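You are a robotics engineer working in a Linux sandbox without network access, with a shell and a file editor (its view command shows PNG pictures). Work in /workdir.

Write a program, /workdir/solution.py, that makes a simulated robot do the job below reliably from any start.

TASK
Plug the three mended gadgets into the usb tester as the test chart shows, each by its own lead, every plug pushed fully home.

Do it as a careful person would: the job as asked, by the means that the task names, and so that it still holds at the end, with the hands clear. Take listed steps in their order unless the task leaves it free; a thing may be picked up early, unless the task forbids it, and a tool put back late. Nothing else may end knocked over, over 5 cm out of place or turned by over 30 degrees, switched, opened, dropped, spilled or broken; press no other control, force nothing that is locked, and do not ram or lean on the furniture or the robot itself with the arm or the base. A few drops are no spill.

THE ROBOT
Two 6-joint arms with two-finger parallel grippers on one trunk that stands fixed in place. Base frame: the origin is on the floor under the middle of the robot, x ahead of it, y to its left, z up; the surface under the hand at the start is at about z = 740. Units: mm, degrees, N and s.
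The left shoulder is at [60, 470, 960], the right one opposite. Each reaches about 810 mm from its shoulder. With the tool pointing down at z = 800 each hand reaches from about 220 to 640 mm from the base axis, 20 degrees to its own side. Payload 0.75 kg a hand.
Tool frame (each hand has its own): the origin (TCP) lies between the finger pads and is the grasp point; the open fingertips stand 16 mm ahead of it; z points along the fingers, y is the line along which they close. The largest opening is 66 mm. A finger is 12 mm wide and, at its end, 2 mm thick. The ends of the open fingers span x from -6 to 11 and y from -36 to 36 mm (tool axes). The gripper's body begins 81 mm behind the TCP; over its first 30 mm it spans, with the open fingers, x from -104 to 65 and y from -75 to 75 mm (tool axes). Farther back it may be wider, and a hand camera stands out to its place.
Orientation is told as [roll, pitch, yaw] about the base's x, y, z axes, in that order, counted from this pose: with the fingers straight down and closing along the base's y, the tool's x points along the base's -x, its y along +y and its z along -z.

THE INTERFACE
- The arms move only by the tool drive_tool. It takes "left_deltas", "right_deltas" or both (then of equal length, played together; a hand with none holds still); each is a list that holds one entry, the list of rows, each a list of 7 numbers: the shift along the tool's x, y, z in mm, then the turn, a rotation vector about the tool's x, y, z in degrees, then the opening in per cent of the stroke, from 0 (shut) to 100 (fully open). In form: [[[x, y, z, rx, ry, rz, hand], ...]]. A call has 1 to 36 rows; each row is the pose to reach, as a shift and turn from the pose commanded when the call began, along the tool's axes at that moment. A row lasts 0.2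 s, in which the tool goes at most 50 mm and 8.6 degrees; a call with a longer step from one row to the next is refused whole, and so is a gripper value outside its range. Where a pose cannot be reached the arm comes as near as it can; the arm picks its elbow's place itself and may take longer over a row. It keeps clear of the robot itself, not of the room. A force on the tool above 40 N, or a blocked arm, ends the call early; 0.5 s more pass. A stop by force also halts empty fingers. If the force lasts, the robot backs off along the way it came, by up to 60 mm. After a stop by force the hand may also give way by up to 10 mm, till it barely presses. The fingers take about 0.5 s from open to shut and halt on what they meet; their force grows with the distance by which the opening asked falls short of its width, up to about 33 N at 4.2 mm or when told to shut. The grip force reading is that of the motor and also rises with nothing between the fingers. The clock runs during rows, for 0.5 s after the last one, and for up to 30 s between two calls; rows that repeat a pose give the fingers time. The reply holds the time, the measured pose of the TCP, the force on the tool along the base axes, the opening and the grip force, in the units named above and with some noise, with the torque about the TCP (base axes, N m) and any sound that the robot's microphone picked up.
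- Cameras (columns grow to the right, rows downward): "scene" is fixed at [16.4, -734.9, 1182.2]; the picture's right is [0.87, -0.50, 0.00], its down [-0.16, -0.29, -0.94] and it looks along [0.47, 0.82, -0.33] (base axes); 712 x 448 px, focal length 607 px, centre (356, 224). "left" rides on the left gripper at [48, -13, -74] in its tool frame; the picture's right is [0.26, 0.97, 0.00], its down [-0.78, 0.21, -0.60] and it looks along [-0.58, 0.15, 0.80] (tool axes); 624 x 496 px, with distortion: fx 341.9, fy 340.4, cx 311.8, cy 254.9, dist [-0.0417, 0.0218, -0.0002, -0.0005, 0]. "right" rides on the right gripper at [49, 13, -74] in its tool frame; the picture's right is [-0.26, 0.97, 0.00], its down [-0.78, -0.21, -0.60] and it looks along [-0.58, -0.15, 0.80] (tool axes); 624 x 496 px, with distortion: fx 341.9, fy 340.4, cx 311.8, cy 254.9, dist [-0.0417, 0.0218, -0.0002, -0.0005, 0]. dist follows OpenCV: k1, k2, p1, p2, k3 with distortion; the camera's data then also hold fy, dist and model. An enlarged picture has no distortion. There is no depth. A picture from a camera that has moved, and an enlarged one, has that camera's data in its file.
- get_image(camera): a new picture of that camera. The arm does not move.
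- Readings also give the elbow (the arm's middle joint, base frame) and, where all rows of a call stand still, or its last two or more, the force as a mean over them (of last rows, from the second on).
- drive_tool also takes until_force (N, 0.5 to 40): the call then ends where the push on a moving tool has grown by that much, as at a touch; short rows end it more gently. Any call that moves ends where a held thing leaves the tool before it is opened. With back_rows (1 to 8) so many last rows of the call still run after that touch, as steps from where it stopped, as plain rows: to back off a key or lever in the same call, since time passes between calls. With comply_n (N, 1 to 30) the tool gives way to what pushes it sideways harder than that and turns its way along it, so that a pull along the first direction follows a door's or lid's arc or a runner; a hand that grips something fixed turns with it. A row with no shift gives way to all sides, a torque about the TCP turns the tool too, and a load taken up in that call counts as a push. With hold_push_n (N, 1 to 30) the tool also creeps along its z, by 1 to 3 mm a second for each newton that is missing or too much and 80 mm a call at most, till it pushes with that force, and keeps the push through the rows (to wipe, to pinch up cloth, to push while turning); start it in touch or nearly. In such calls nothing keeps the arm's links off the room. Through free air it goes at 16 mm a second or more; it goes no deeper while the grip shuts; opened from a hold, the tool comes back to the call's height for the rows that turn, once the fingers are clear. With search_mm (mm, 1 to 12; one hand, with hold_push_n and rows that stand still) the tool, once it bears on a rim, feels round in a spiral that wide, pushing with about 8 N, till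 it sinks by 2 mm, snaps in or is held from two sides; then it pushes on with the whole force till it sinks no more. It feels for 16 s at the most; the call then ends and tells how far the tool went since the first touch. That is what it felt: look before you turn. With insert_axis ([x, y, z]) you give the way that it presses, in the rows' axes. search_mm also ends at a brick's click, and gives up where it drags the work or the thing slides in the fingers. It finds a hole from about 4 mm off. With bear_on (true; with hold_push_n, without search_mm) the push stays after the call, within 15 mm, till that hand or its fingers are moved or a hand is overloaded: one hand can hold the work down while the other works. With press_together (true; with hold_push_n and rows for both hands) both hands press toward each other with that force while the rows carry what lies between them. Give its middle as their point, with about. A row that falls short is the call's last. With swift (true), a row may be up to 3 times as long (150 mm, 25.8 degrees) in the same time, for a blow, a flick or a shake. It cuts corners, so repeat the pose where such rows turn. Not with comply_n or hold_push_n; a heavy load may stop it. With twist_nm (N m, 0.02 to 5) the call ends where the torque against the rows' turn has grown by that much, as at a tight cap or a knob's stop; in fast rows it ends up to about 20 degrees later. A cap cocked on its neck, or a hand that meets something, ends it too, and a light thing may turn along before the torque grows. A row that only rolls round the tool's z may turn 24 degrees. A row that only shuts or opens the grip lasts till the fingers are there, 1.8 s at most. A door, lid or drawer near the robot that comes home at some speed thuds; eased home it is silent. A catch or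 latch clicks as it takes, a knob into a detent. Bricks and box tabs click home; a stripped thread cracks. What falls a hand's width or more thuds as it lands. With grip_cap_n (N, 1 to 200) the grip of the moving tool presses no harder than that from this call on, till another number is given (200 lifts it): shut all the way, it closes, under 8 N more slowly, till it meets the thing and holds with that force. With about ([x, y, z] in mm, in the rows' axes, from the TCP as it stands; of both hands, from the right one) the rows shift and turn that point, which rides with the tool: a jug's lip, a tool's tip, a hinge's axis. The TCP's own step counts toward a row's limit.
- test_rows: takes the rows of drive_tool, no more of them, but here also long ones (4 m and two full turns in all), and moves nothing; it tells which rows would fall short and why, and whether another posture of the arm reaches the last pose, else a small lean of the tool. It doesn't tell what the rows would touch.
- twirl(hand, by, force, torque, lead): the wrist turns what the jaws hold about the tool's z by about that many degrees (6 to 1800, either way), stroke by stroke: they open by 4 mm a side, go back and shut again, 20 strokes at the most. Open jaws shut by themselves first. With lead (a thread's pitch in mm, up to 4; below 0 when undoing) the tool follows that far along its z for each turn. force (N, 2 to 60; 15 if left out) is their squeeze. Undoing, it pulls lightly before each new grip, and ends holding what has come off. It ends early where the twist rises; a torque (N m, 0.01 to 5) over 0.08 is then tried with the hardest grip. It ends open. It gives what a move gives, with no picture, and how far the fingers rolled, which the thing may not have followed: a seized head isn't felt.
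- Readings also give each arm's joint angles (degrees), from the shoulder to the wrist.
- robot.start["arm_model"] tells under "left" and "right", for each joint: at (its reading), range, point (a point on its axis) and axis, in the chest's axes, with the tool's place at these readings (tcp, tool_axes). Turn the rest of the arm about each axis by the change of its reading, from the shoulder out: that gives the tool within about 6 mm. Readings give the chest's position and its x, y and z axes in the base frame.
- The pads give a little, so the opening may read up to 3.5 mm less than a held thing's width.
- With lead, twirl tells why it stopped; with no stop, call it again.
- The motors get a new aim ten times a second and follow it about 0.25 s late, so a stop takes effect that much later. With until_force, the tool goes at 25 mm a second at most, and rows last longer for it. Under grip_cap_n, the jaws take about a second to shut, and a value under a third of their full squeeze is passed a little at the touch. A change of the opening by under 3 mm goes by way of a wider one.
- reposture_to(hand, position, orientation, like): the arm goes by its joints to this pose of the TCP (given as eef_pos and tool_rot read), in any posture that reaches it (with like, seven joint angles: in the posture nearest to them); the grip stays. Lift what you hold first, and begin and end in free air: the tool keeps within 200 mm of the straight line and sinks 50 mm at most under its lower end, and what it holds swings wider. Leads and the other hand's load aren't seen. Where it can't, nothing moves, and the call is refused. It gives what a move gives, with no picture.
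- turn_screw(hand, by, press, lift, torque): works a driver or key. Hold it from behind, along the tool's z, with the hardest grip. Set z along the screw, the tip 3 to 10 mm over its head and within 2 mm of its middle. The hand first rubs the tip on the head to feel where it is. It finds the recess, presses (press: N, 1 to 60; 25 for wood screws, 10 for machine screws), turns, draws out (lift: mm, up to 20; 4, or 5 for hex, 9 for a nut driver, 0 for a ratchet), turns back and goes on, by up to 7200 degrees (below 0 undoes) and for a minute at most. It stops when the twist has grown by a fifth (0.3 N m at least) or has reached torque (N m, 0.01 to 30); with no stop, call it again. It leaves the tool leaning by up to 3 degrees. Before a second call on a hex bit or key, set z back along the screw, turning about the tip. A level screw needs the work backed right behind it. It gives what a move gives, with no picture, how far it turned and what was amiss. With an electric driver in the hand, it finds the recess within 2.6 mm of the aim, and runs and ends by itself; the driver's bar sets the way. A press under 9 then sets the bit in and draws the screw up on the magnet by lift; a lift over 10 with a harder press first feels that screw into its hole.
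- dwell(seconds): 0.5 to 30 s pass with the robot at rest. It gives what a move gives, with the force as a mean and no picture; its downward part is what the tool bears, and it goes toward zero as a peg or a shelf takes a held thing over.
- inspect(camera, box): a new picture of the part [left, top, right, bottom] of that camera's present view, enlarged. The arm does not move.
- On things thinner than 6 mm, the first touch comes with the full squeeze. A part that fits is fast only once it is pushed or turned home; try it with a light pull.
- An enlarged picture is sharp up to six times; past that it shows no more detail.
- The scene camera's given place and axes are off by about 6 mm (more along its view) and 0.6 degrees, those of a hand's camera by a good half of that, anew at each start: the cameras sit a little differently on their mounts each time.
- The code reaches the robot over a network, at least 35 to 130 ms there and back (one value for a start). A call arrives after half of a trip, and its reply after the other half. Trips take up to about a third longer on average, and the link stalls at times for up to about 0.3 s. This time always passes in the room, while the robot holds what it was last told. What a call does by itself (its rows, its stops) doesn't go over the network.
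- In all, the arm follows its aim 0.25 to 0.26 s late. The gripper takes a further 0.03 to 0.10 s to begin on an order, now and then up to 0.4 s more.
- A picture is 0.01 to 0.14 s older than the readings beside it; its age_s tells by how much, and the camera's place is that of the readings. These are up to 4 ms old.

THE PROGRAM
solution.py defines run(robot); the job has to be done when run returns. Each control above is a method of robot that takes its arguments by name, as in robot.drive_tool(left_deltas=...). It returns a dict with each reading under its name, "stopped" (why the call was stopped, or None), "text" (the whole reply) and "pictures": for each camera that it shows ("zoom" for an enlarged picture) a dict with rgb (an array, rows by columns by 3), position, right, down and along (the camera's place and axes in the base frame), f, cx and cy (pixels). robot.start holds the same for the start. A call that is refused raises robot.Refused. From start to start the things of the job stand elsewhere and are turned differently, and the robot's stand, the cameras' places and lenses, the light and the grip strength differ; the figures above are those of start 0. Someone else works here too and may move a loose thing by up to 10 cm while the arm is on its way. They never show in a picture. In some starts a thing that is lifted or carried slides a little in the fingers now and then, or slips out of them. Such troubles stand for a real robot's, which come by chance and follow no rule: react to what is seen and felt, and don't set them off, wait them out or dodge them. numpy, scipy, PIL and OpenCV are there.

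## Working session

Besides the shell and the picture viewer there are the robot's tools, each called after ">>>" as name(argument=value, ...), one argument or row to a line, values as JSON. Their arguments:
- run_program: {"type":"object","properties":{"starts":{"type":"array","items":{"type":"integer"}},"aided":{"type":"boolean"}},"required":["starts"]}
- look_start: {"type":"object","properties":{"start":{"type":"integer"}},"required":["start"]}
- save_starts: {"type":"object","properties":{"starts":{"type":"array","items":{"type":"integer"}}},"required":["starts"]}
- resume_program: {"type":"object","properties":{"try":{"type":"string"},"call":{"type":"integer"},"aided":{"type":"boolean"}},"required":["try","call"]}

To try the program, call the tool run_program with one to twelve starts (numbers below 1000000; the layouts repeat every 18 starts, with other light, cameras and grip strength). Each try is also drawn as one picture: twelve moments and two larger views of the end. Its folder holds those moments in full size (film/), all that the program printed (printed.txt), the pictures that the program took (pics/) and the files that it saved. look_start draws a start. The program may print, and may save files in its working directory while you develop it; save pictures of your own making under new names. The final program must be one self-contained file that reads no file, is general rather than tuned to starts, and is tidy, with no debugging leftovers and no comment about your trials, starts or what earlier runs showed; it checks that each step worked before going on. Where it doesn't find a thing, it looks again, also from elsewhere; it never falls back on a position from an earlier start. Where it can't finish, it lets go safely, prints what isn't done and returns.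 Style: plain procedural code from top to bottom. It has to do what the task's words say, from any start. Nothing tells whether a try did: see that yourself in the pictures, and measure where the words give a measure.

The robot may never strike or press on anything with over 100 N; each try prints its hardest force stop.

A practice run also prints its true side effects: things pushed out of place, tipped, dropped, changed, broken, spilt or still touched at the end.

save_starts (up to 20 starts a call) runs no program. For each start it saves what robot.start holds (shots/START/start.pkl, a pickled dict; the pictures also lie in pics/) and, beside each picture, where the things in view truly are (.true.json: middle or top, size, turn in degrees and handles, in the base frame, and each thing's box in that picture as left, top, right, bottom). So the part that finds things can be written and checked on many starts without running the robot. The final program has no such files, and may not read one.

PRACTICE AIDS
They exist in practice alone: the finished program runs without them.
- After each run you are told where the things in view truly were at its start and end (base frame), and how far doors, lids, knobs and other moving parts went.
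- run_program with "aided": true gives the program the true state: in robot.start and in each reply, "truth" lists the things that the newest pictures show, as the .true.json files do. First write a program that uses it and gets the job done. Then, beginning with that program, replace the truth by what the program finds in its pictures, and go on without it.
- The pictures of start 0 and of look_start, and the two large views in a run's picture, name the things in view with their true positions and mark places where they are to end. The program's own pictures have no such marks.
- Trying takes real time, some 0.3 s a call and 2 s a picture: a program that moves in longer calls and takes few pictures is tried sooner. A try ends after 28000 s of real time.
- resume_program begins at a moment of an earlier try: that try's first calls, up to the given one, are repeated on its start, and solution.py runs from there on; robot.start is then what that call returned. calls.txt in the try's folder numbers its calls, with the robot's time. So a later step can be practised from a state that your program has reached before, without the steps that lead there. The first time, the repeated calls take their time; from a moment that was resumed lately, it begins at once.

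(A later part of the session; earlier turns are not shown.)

>>> run_program(
  starts=[100,101,102,103,104,105,106,107,108,109,110,111],
)

```text
start 100: the program ran to its end; ended at 506 s after 230 calls; force stops 0; side effects: none; picture: runs/015_start100/film.png
truly, at the start (base frame, mm): white lead middle [342.0, -31.0, 754.0]; white small plug middle [343.0, 165.0, 757.0], turned 0.0 degrees; white usb plug middle [341.0, -227.0, 757.0], turned 180.0 degrees; orange lead middle [391.0, -61.0, 754.0]; orange usb plug middle [393.0, 151.0, 757.0], turned 0.0 degrees; orange small plug middle [391.0, -271.0, 757.0], turned 180.0 degrees; black lead middle [441.0, -41.0, 754.0]; black usb plug middle [443.0, 155.0, 757.0], turned 0.0 degrees; black round plug middle [441.0, -238.0, 758.0], turned 180.0 degrees; wooden night light middle [568.0, 176.0, 806.0], turned -90.0 degrees; usb tester middle [572.0, 10.0, 787.0], turned -90.0 degrees; brown work board middle [477.0, -51.0, 752.0], turned -90.0 degrees; pocket bug zapper middle [571.0, -157.0, 804.0], turned -90.0 degrees; green football shirt middle [552.0, 367.0, 776.0]; blue battery pack middle [571.0, -278.0, 778.0], turned -90.0 degrees; white wash tub middle [550.0, 365.0, 775.0], turned -90.0 degrees
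truly, at the end (base frame, mm): white lead middle [418.0, 125.0, 769.0]; white small plug middle [519.0, 176.0, 786.0], turned -91.0 degrees; white usb plug middle [520.0, 61.0, 786.0], turned -90.0 degrees; orange lead middle [423.0, -156.0, 767.0]; orange usb plug middle [519.0, -42.0, 786.0], turned -90.0 degrees; orange small plug middle [517.0, -277.0, 786.0], turned -90.0 degrees; black lead middle [427.0, -65.0, 768.0]; black usb plug middle [520.0, 10.0, 786.0], turned -91.0 degrees; black round plug middle [519.0, -156.0, 786.0], turned -90.0 degrees; folded blue shirt middle [441.0, -475.0, 771.0], turned -89.0 degrees; folded blue shirt middle [440.0, -483.0, 750.0], turned -91.0 degrees; green football shirt middle [552.0, 367.0, 776.0]; white wash tub middle [550.0, 365.0, 775.0], turned -90.0 degrees; blue battery pack middle [573.0, -278.0, 778.0], turned -90.0 degrees; wooden night light middle [570.0, 175.0, 806.0], turned -90.0 degrees; pocket bug zapper middle [574.0, -157.0, 804.0], turned -90.0 degrees
All six plugs are home.

start 101: the program ran to its end; ended at 549 s after 258 calls; force stops 0; side effects: none; picture: runs/015_start101/film.png
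truly, at the start (base frame, mm): white lead middle [312.0, -32.0, 754.0]; white small plug middle [304.0, 163.0, 757.0], turned 2.0 degrees; white usb plug middle [319.0, -228.0, 757.0], turned -178.0 degrees; orange lead middle [362.0, -60.0, 754.0]; orange usb plug middle [355.0, 151.0, 757.0], turned 2.0 degrees; orange small plug middle [371.0, -270.0, 757.0], turned -178.0 degrees; black lead middle [411.0, -38.0, 754.0]; black usb plug middle [404.0, 158.0, 757.0], turned 2.0 degrees; black round plug middle [420.0, -235.0, 758.0], turned -178.0 degrees; wooden night light middle [528.0, 185.0, 806.0], turned -88.0 degrees; pocket bug zapper middle [546.0, -148.0, 804.0], turned -88.0 degrees; usb tester middle [540.0, 19.0, 787.0], turned -88.0 degrees; brown work board middle [447.0, -47.0, 752.0], turned -88.0 degrees; blue battery pack middle [551.0, -269.0, 778.0], turned -88.0 degrees; folded blue shirt middle [391.0, -475.0, 771.0], turned -89.0 degrees; green football shirt middle [502.0, 367.0, 776.0]
truly, at the end (base frame, mm): white lead middle [382.0, 126.0, 768.0]; white small plug middle [481.0, 182.0, 786.0], turned -88.0 degrees; white usb plug middle [486.0, 67.0, 785.0], turned -88.0 degrees; orange lead middle [399.0, -154.0, 767.0]; orange usb plug middle [490.0, -36.0, 786.0], turned -87.0 degrees; orange small plug middle [498.0, -271.0, 786.0], turned -88.0 degrees; black lead middle [398.0, -62.0, 768.0]; black usb plug middle [488.0, 16.0, 786.0], turned -88.0 degrees; black round plug middle [495.0, -150.0, 786.0], turned -88.0 degrees; folded blue shirt middle [391.0, -475.0, 771.0], turned -89.0 degrees; folded blue shirt middle [390.0, -483.0, 750.0], turned -91.0 degrees; green football shirt middle [502.0, 367.0, 776.0];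 white wash tub middle [500.0, 365.0, 775.0], turned -90.0 degrees; blue battery pack middle [554.0, -269.0, 778.0], turned -88.0 degrees; wooden night light middle [531.0, 184.0, 806.0], turned -88.0 degrees; pocket bug zapper middle [549.0, -148.0, 804.0], turned -88.0 degrees
All six plugs are home.

start 102: the program ran to its end; ended at 468 s after 229 calls; force stops 0; side effects: none; picture: runs/015_start102/film.png
truly, at the start (base frame, mm): white lead middle [344.0, -26.0, 754.0]; white small plug middle [345.0, 169.0, 757.0], turned 0.0 degrees; white usb plug middle [343.0, -222.0, 757.0], turned 180.0 degrees; orange lead middle [393.0, -56.0, 754.0]; orange usb plug middle [395.0, 155.0, 757.0], turned 0.0 degrees; orange small plug middle [393.0, -266.0, 757.0], turned 180.0 degrees; black lead middle [443.0, -36.0, 754.0]; black usb plug middle [445.0, 160.0, 757.0], turned 0.0 degrees; black round plug middle [443.0, -233.0, 758.0], turned 180.0 degrees; wooden night light middle [570.0, 181.0, 806.0], turned -90.0 degrees; brown work board middle [479.0, -47.0, 752.0], turned -90.0 degrees; usb tester middle [574.0, 15.0, 787.0], turned -90.0 degrees; pocket bug zapper middle [574.0, -152.0, 804.0], turned -90.0 degrees; blue battery pack middle [573.0, -273.0, 778.0], turned -90.0 degrees; green football shirt middle [552.0, 367.0, 776.0]; white wash tub middle [550.0, 365.0, 775.0], turned -90.0 degrees
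truly, at the end (base frame, mm): white lead middle [420.0, 129.0, 769.0]; white small plug middle [522.0, 180.0, 786.0], turned -90.0 degrees; white usb plug middle [522.0, 66.0, 786.0], turned -90.0 degrees; orange lead middle [426.0, -151.0, 767.0]; orange usb plug middle [522.0, -38.0, 786.0], turned -90.0 degrees; orange small plug middle [519.0, -272.0, 786.0], turned -90.0 degrees; black lead middle [427.0, -63.0, 768.0]; black usb plug middle [522.0, 14.0, 786.0], turned -90.0 degrees; black round plug middle [521.0, -151.0, 786.0], turned -90.0 degrees; folded blue shirt middle [441.0, -475.0, 771.0], turned -89.0 degrees; folded blue shirt middle [440.0, -483.0, 750.0], turned -91.0 degrees; green football shirt middle [552.0, 367.0, 776.0]; white wash tub middle [550.0, 365.0, 775.0], turned -90.0 degrees; blue battery pack middle [575.0, -273.0, 778.0], turned -90.0 degrees; wooden night light middle [572.0, 180.0, 806.0], turned -90.0 degrees; pocket bug zapper middle [576.0, -152.0, 804.0], turned -90.0 degrees
All six plugs are home.

start 103: the program ran to its end; ended at 503 s after 237 calls; force stops 0; side effects: none; picture: runs/015_start103/film.png
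truly, at the start (base frame, mm): white lead middle [296.0, -26.0, 754.0]; white small plug middle [295.0, 169.0, 757.0], turned 0.0 degrees; white usb plug middle [297.0, -222.0, 757.0], turned -180.0 degrees; orange lead middle [346.0, -56.0, 754.0]; orange usb plug middle [345.0, 156.0, 757.0], turned 0.0 degrees; orange small plug middle [348.0, -266.0, 757.0], turned -180.0 degrees; black lead middle [396.0, -35.0, 754.0]; black usb plug middle [395.0, 161.0, 757.0], turned 0.0 degrees; black round plug middle [397.0, -232.0, 758.0], turned -180.0 degrees; pocket bug zapper middle [527.0, -150.0, 804.0], turned -90.0 degrees; blue battery pack middle [528.0, -271.0, 778.0], turned -90.0 degrees; brown work board middle [431.0, -45.0, 752.0], turned -90.0 degrees; usb tester middle [526.0, 17.0, 787.0], turned -90.0 degrees; wooden night light middle [520.0, 183.0, 806.0], turned -90.0 degrees; folded blue shirt middle [391.0, -475.0, 771.0], turned -89.0 degrees; folded blue shirt middle [390.0, -483.0, 750.0], turned -91.0 degrees
truly, at the end (base frame, mm): white lead middle [371.0, 131.0, 769.0]; white small plug middle [472.0, 182.0, 786.0], turned -90.0 degrees; white usb plug middle [474.0, 68.0, 786.0], turned -90.0 degrees; orange lead middle [380.0, -149.0, 768.0]; orange usb plug middle [474.0, -36.0, 786.0], turned -89.0 degrees; orange small plug middle [474.0, -271.0, 786.0], turned -90.0 degrees; black lead middle [379.0, -68.0, 768.0]; black usb plug middle [474.0, 16.0, 786.0], turned -90.0 degrees; black round plug middle [475.0, -150.0, 786.0], turned -89.0 degrees; folded blue shirt middle [391.0, -475.0, 771.0], turned -89.0 degrees; folded blue shirt middle [390.0, -483.0, 750.0], turned -91.0 degrees; green football shirt middle [502.0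, 367.0, 776.0]; white wash tub middle [500.0, 365.0, 775.0], turned -90.0 degrees; blue battery pack middle [530.0, -271.0, 778.0], turned -90.0 degrees; wooden night light middle [523.0, 183.0, 806.0], turned -90.0 degrees; pocket bug zapper middle [529.0, -149.0, 804.0], turned -90.0 degrees
All six plugs are home.

start 104: the program ran to its end; ended at 492 s after 226 calls; force stops 0; side effects: none; picture: runs/015_start104/film.png
truly, at the start (base frame, mm): white lead middle [369.0, 62.0, 754.0]; white small plug middle [366.0, 257.0, 757.0], turned 1.0 degrees; white usb plug middle [371.0, -135.0, 757.0], turned -179.0 degrees; orange lead middle [419.0, 32.0, 754.0]; orange usb plug middle [416.0, 244.0, 757.0], turned 1.0 degrees; orange small plug middle [422.0, -178.0, 757.0], turned -179.0 degrees; black lead middle [468.0, 53.0, 754.0]; black usb plug middle [466.0, 249.0, 757.0], turned 1.0 degrees; black round plug middle [472.0, -144.0, 758.0], turned -179.0 degrees; wooden night light middle [591.0, 273.0, 806.0], turned -89.0 degrees; brown work board middle [504.0, 43.0, 752.0], turned -89.0 degrees; usb tester middle [598.0, 107.0, 787.0], turned -89.0 degrees; pocket bug zapper middle [601.0, -60.0, 804.0], turned -89.0 degrees; blue battery pack middle [602.0, -181.0, 778.0], turned -89.0 degrees; folded blue shirt middle [441.0, -375.0, 771.0], turned -89.0 degrees; green football shirt middle [552.0, 467.0, 776.0]
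truly, at the end (base frame, mm): white lead middle [442.0, 218.0, 768.0]; white small plug middle [543.0, 271.0, 786.0], turned -89.0 degrees; white usb plug middle [545.0, 156.0, 786.0], turned -89.0 degrees; orange lead middle [454.0, -59.0, 767.0]; orange usb plug middle [547.0, 53.0, 786.0], turned -89.0 degrees; black lead middle [454.0, 20.0, 767.0]; black usb plug middle [546.0, 105.0, 786.0], turned -89.0 degrees; black round plug middle [548.0, -61.0, 786.0], turned -89.0 degrees; folded blue shirt middle [441.0, -375.0, 771.0], turned -89.0 degrees; folded blue shirt middle [440.0, -383.0, 750.0], turned -91.0 degrees; green football shirt middle [552.0, 467.0, 776.0]; white wash tub middle [550.0, 465.0, 775.0], turned -90.0 degrees; wooden night light middle [594.0, 272.0, 806.0], turned -89.0 degrees; blue battery pack middle [604.0, -181.0, 778.0], turned -89.0 degrees
All six plugs are home.

start 105: the program ran to its end; ended at 586 s after 277 calls; force stops 0; side effects: none; picture: runs/015_start105/film.png
truly, at the start (base frame, mm): white lead middle [309.0, -25.0, 754.0]; white small plug middle [315.0, 170.0, 757.0], turned -2.0 degrees; white usb plug middle [303.0, -221.0, 757.0], turned 178.0 degrees; orange lead middle [357.0, -57.0, 754.0]; orange usb plug middle [364.0, 155.0, 757.0], turned -2.0 degrees; orange small plug middle [351.0, -267.0, 757.0], turned 178.0 degrees; black lead middle [407.0, -38.0, 754.0]; black usb plug middle [414.0, 158.0, 757.0], turned -2.0 degrees; black round plug middle [402.0, -235.0, 758.0], turned 178.0 degrees; pocket bug zapper middle [535.0, -157.0, 804.0], turned -92.0 degrees; usb tester middle [540.0, 10.0, 787.0], turned -92.0 degrees; wooden night light middle [540.0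, 176.0, 806.0], turned -92.0 degrees; brown work board middle [443.0, -49.0, 752.0], turned -92.0 degrees; blue battery pack middle [531.0, -278.0, 778.0], turned -92.0 degrees; folded blue shirt middle [391.0, -475.0, 771.0], turned -89.0 degrees; folded blue shirt middle [390.0, -483.0, 750.0], turned -91.0 degrees
truly, at the end (base frame, mm): white lead middle [389.0, 128.0, 767.0]; white small plug middle [492.0, 177.0, 786.0], turned -92.0 degrees; white usb plug middle [490.0, 62.0, 785.0], turned -92.0 degrees; orange lead middle [388.0, -151.0, 767.0]; orange usb plug middle [487.0, -41.0, 785.0], turned -91.0 degrees; orange small plug middle [478.0, -276.0, 786.0], turned -92.0 degrees; black lead middle [394.0, -61.0, 768.0]; black usb plug middle [488.0, 11.0, 786.0], turned -92.0 degrees; black round plug middle [483.0, -155.0, 786.0], turned -92.0 degrees; folded blue shirt middle [391.0, -475.0, 771.0], turned -89.0 degrees; folded blue shirt middle [390.0, -483.0, 750.0], turned -91.0 degrees; green football shirt middle [502.0, 367.0, 776.0]; white wash tub middle [500.0, 365.0, 775.0], turned -90.0 degrees; blue battery pack middle [534.0, -278.0, 778.0], turned -92.0 degrees; wooden night light middle [543.0, 175.0, 806.0], turned -92.0 degrees; pocket bug zapper middle [538.0, -157.0, 804.0], turned -92.0 degrees
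orange lead to battery: the orange small plug has slid too far in the fingers
All six plugs are home.

start 106: the program ran to its end; ended at 467 s after 215 calls; force stops 0; side effects: none; picture: runs/015_start106/film.png
truly, at the start (base frame, mm): white lead middle [288.0, -133.0, 754.0]; white small plug middle [289.0, 62.0, 757.0], turned 0.0 degrees; white usb plug middle [288.0, -329.0, 757.0], turned 180.0 degrees; orange lead middle [338.0, -163.0, 754.0]; orange usb plug middle [339.0, 48.0, 757.0], turned 0.0 degrees; orange small plug middle [338.0, -373.0, 757.0], turned 180.0 degrees; black lead middle [387.0, -143.0, 754.0]; black usb plug middle [389.0, 53.0, 757.0], turned 0.0 degrees; black round plug middle [388.0, -340.0, 758.0], turned 180.0 degrees; brown work board middle [423.0, -153.0, 752.0], turned -90.0 degrees; wooden night light middle [514.0, 74.0, 806.0], turned -90.0 degrees; usb tester middle [519.0, -92.0, 787.0], turned -90.0 degrees; blue battery pack middle [518.0, -380.0, 778.0], turned -90.0 degrees; folded blue shirt middle [391.0, -575.0, 771.0], turned -89.0 degrees; pocket bug zapper middle [518.0, -259.0, 804.0], turned -90.0 degrees; folded blue shirt middle [390.0, -583.0, 750.0], turned -91.0 degrees
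truly, at the end (base frame, mm): white lead middle [364.0, 24.0, 769.0]; white small plug middle [466.0, 74.0, 786.0], turned -90.0 degrees; white usb plug middle [467.0, -38.0, 786.0], turned -90.0 degrees; orange lead middle [370.0, -258.0, 767.0]; orange usb plug middle [466.0, -142.0, 786.0], turned -90.0 degrees; orange small plug middle [464.0, -379.0, 786.0], turned -90.0 degrees; black lead middle [374.0, -166.0, 768.0]; black usb plug middle [466.0, -90.0, 786.0], turned -91.0 degrees; black round plug middle [466.0, -258.0, 786.0], turned -90.0 degrees; folded blue shirt middle [391.0, -575.0, 771.0], turned -89.0 degrees; blue battery pack middle [520.0, -379.0, 778.0], turned -90.0 degrees; pocket bug zapper middle [520.0, -258.0, 804.0], turned -90.0 degrees; green football shirt middle [502.0, 267.0, 776.0]; folded blue shirt middle [390.0, -583.0, 750.0], turned -91.0 degrees; white wash tub middle [500.0, 265.0, 775.0], turned -90.0 degrees; brown work board middle [425.0, -153.0, 752.0], turned -90.0 degrees
All six plugs are home.

start 107: the program ran to its end; ended at 495 s after 231 calls; force stops 0; side effects: none; picture: runs/015_start107/film.png
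truly, at the start (base frame, mm): white lead middle [307.0, -26.0, 754.0]; white small plug middle [304.0, 169.0, 757.0], turned 1.0 degrees; orange lead middle [357.0, -56.0, 754.0]; orange usb plug middle [355.0, 156.0, 757.0], turned 1.0 degrees; orange small plug middle [360.0, -266.0, 757.0], turned -179.0 degrees; black lead middle [406.0, -35.0, 754.0]; black usb plug middle [405.0, 162.0, 757.0], turned 1.0 degrees; black round plug middle [410.0, -232.0, 758.0], turned -179.0 degrees; pocket bug zapper middle [539.0, -148.0, 804.0], turned -89.0 degrees; blue battery pack middle [540.0, -269.0, 778.0], turned -89.0 degrees; brown work board middle [442.0, -44.0, 752.0], turned -89.0 degrees; usb tester middle [536.0, 19.0, 787.0], turned -89.0 degrees; folded blue shirt middle [391.0, -475.0, 771.0], turned -89.0 degrees; wooden night light middle [529.0, 185.0, 806.0], turned -89.0 degrees; folded blue shirt middle [390.0, -483.0, 750.0], turned -91.0 degrees; test chart middle [736.0, -28.0, 873.0], turned -89.0 degrees
truly, at the end (base frame, mm): white lead middle [381.0, 131.0, 769.0]; white small plug middle [481.0, 184.0, 786.0], turned -89.0 degrees; white usb plug middle [484.0, 69.0, 786.0], turned -89.0 degrees; orange lead middle [392.0, -147.0, 768.0]; orange usb plug middle [485.0, -34.0, 786.0], turned -89.0 degrees; orange small plug middle [487.0, -269.0, 786.0], turned -89.0 degrees; black lead middle [390.0, -67.0, 767.0]; black usb plug middle [484.0, 17.0, 786.0], turned -89.0 degrees; black round plug middle [487.0, -149.0, 786.0], turned -89.0 degrees; folded blue shirt middle [391.0, -475.0, 771.0], turned -89.0 degrees; folded blue shirt middle [390.0, -483.0, 750.0], turned -91.0 degrees; green football shirt middle [502.0, 367.0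, 776.0]; white wash tub middle [500.0, 365.0, 775.0], turned -90.0 degrees; blue battery pack middle [543.0, -269.0, 778.0], turned -89.0 degrees; wooden night light middle [532.0, 185.0, 806.0], turned -89.0 degrees; pocket bug zapper middle [541.0, -148.0, 804.0], turned -89.0 degrees
All six plugs are home.

start 108: the program ran to its end; ended at 638 s after 293 calls; force stops 0; side effects: none; picture: runs/015_start108/film.png
truly, at the start (base frame, mm): white lead middle [356.0, -33.0, 754.0]; white small plug middle [353.0, 162.0, 757.0], turned 1.0 degrees; white usb plug middle [358.0, -230.0, 757.0], turned -179.0 degrees; orange lead middle [405.0, -63.0, 754.0]; orange usb plug middle [403.0, 149.0, 757.0], turned 1.0 degrees; orange small plug middle [409.0, -273.0, 757.0], turned -179.0 degrees; black lead middle [455.0, -41.0, 754.0]; black usb plug middle [453.0, 155.0, 757.0], turned 1.0 degrees; black round plug middle [459.0, -238.0, 758.0], turned -179.0 degrees; pocket bug zapper middle [587.0, -155.0, 804.0], turned -89.0 degrees; blue battery pack middle [589.0, -276.0, 778.0], turned -89.0 degrees; folded blue shirt middle [441.0, -475.0, 771.0], turned -89.0 degrees; brown work board middle [491.0, -51.0, 752.0], turned -89.0 degrees; folded blue shirt middle [440.0, -483.0, 750.0], turned -91.0 degrees; usb tester middle [585.0, 12.0, 787.0], turned -89.0 degrees; wooden night light middle [578.0, 178.0, 806.0], turned -89.0 degrees
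truly, at the end (base frame, mm): white lead middle [429.0, 125.0, 769.0]; white small plug middle [529.0, 177.0, 786.0], turned -89.0 degrees; white usb plug middle [532.0, 64.0, 786.0], turned -89.0 degrees; orange lead middle [440.0, -154.0, 768.0]; orange usb plug middle [533.0, -39.0, 786.0], turned -89.0 degrees; orange small plug middle [536.0, -276.0, 786.0], turned -89.0 degrees; black lead middle [438.0, -73.0, 768.0]; black usb plug middle [533.0, 13.0, 786.0], turned -89.0 degrees; black round plug middle [535.0, -155.0, 786.0], turned -89.0 degrees; folded blue shirt middle [441.0, -475.0, 771.0], turned -89.0 degrees; folded blue shirt middle [440.0, -483.0, 750.0], turned -91.0 degrees; green football shirt middle [552.0, 367.0, 776.0]; white wash tub middle [550.0, 365.0, 775.0], turned -90.0 degrees; blue battery pack middle [591.0, -276.0, 778.0], turned -89.0 degrees; wooden night light middle [580.0, 178.0, 806.0], turned -89.0 degrees; pocket bug zapper middle [589.0, -154.0, 804.0], turned -89.0 degrees
black lead to port B: the black usb plug has slid too far in the fingers
black lead to port B: the black usb plug has slid too far in the fingers
All six plugs are home.

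start 109: the program ran to its end; ended at 475 s after 232 calls; force stops 0; side effects: none; picture: runs/015_start109/film.png
truly, at the start (base frame, mm): white lead middle [317.0, 24.0, 754.0]; white small plug middle [319.0, 219.0, 757.0], turned -1.0 degrees; white usb plug middle [315.0, -173.0, 757.0], turned 179.0 degrees; orange lead middle [366.0, -7.0, 754.0]; orange usb plug middle [369.0, 205.0, 757.0], turned -1.0 degrees; orange small plug middle [364.0, -217.0, 757.0], turned 179.0 degrees; black lead middle [416.0, 13.0, 754.0]; black usb plug middle [419.0, 209.0, 757.0], turned -1.0 degrees; black round plug middle [414.0, -184.0, 758.0], turned 179.0 degrees; blue battery pack middle [544.0, -225.0, 778.0], turned -91.0 degrees; pocket bug zapper middle [545.0, -104.0, 804.0], turned -91.0 degrees; folded blue shirt middle [391.0, -425.0, 771.0], turned -89.0 degrees; folded blue shirt middle [390.0, -433.0, 750.0], turned -91.0 degrees; brown work board middle [451.0, 2.0, 752.0], turned -91.0 degrees; usb tester middle [547.0, 63.0, 787.0], turned -91.0 degrees; wooden night light middle [544.0, 229.0, 806.0], turned -91.0 degrees
truly, at the end (base frame, mm): white lead middle [394.0, 178.0, 769.0]; white usb plug middle [495.0, 114.0, 786.0], turned -90.0 degrees; orange lead middle [397.0, -103.0, 767.0]; orange usb plug middle [494.0, 11.0, 786.0], turned -90.0 degrees; orange small plug middle [491.0, -224.0, 786.0], turned -91.0 degrees; black lead middle [402.0, -10.0, 768.0]; black usb plug middle [495.0, 63.0, 786.0], turned -91.0 degrees; black round plug middle [493.0, -103.0, 786.0], turned -91.0 degrees; folded blue shirt middle [391.0, -425.0, 771.0], turned -89.0 degrees; folded blue shirt middle [390.0, -433.0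, 750.0], turned -91.0 degrees; green football shirt middle [502.0, 417.0, 776.0]; white wash tub middle [500.0, 415.0, 775.0], turned -90.0 degrees; wooden night light middle [546.0, 229.0, 806.0], turned -91.0 degrees; blue battery pack middle [546.0, -225.0, 778.0], turned -91.0 degrees; pocket bug zapper middle [548.0, -104.0, 804.0], turned -91.0 degrees; red football shirt middle [668.0, -418.0, 776.0]
All six plugs are home.

start 110: the program ran to its end; ended at 590 s after 274 calls; force stops 1, the hardest at 46 N; side effects: none; picture: runs/015_start110/film.png
truly, at the start (base frame, mm): white lead middle [274.0, -38.0, 754.0]; white small plug middle [273.0, 158.0, 757.0], turned 0.0 degrees; white usb plug middle [276.0, -234.0, 757.0], turned -180.0 degrees; orange lead middle [324.0, -67.0, 754.0]; orange usb plug middle [323.0, 144.0, 757.0], turned 0.0 degrees; orange small plug middle [326.0, -277.0, 757.0], turned -180.0 degrees; black lead middle [374.0, -47.0, 754.0]; black usb plug middle [373.0, 150.0, 757.0], turned 0.0 degrees; black round plug middle [376.0, -244.0, 758.0], turned -180.0 degrees; usb tester middle [504.0, 6.0, 787.0], turned -90.0 degrees; wooden night light middle [498.0, 172.0, 806.0], turned -90.0 degrees; brown work board middle [410.0, -57.0, 752.0], turned -90.0 degrees; pocket bug zapper middle [505.0, -161.0, 804.0], turned -90.0 degrees; blue battery pack middle [506.0, -282.0, 778.0], turned -90.0 degrees; green football shirt middle [452.0, 367.0, 776.0]; folded blue shirt middle [341.0, -475.0, 771.0], turned -89.0 degrees
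truly, at the end (base frame, mm): white lead middle [348.0, 111.0, 769.0]; white small plug middle [449.0, 171.0, 786.0], turned -90.0 degrees; white usb plug middle [451.0, 56.0, 786.0], turned -89.0 degrees; orange lead middle [358.0, -160.0, 767.0]; orange usb plug middle [452.0, -47.0, 786.0], turned -89.0 degrees; black lead middle [358.0, -80.0, 767.0]; black usb plug middle [451.0, 5.0, 786.0], turned -90.0 degrees; black round plug middle [453.0, -161.0, 785.0], turned -89.0 degrees; folded blue shirt middle [341.0, -475.0, 771.0], turned -89.0 degrees; green football shirt middle [452.0, 367.0, 776.0]; folded blue shirt middle [340.0, -483.0, 750.0], turned -91.0 degrees; white wash tub middle [450.0, 365.0, 775.0], turned -90.0 degrees; blue battery pack middle [508.0, -282.0, 778.0], turned -90.0 degrees; wooden night light middle [500.0, 172.0, 806.0], turned -90.0 degrees; pocket bug zapper middle [508.0, -161.0, 804.0], turned -90.0 degrees; red football shirt middle [618.0, -468.0, 776.0]
white lead to port A: the white usb plug has slid too far in the fingers
white lead to port A: the left arm was stopped in row 7 (left hand): the force on the tool passed its limit at 46 N (the readings are from after the stop); the commanded pose is now the measured one
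All six plugs are home.

start 111: the program ran to its end; ended at 510 s after 226 calls; force stops 0; side effects: none; picture: runs/015_start111/film.png
truly, at the start (base frame, mm): white lead middle [314.0, -31.0, 754.0]; white small plug middle [317.0, 165.0, 757.0], turned -1.0 degrees; white usb plug middle [311.0, -227.0, 757.0], turned 179.0 degrees; orange lead middle [363.0, -61.0, 754.0]; orange usb plug middle [366.0, 150.0, 757.0], turned -1.0 degrees; orange small plug middle [361.0, -271.0, 757.0], turned 179.0 degrees; black lead middle [413.0, -42.0, 754.0]; black usb plug middle [417.0, 155.0, 757.0], turned -1.0 degrees; black round plug middle [411.0, -239.0, 758.0], turned 179.0 degrees; pocket bug zapper middle [542.0, -159.0, 804.0], turned -91.0 degrees; usb tester middle [544.0, 8.0, 787.0], turned -91.0 degrees; wooden night light middle [542.0, 174.0, 806.0], turned -91.0 degrees; blue battery pack middle [540.0, -280.0, 778.0], turned -91.0 degrees; brown work board middle [449.0, -52.0, 752.0], turned -91.0 degrees; folded blue shirt middle [391.0, -475.0, 771.0], turned -89.0 degrees; folded blue shirt middle [390.0, -483.0, 750.0], turned -91.0 degrees
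truly, at the end (base frame, mm): white lead middle [392.0, 124.0, 768.0]; white small plug middle [493.0, 174.0, 786.0], turned -91.0 degrees; white usb plug middle [493.0, 60.0, 786.0], turned -91.0 degrees; orange lead middle [394.0, -157.0, 767.0]; orange usb plug middle [492.0, -44.0, 786.0], turned -90.0 degrees; orange small plug middle [487.0, -279.0, 786.0], turned -91.0 degrees; black lead middle [398.0, -65.0, 768.0]; black usb plug middle [492.0, 8.0, 786.0], turned -92.0 degrees; black round plug middle [490.0, -158.0, 786.0], turned -91.0 degrees; folded blue shirt middle [391.0, -475.0, 771.0], turned -89.0 degrees; folded blue shirt middle [390.0, -483.0, 750.0], turned -91.0 degrees; green football shirt middle [502.0, 367.0, 776.0]; white wash tub middle [500.0, 365.0, 775.0], turned -90.0 degrees; blue battery pack middle [543.0, -280.0, 778.0], turned -91.0 degrees; pocket bug zapper middle [544.0, -159.0, 804.0], turned -91.0 degrees; wooden night light middle [544.0, 173.0, 806.0], turned -91.0 degrees
All six plugs are home.
```

```bash
cd /workdir && ls && cmp solution.py dev/clean_1.py && echo same && ls runs | tail -20 && ls runs/015_start110 && cat runs/015_start110/printed.txt
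```

```text
__pycache__
build.sh
dev
pics
runs
shots
solution.py
src
src_v1
src_v2
start0
v
same
013_start39
013_start40
013_start41
013_start42
014_start43
014_start44
014_start45
014_start46
015_start100
015_start101
015_start102
015_start103
015_start104
015_start105
015_start106
015_start107
015_start108
015_start109
015_start110
015_start111
calls.txt
film
film.png
pics
printed.txt
solution.py
white lead to port A: the white usb plug has slid too far in the fingers
white lead to port A: the left arm was stopped in row 7 (left hand): the force on the tool passed its limit at 46 N (the readings are from after the stop); the commanded pose is now the measured one
All six plugs are home.
```

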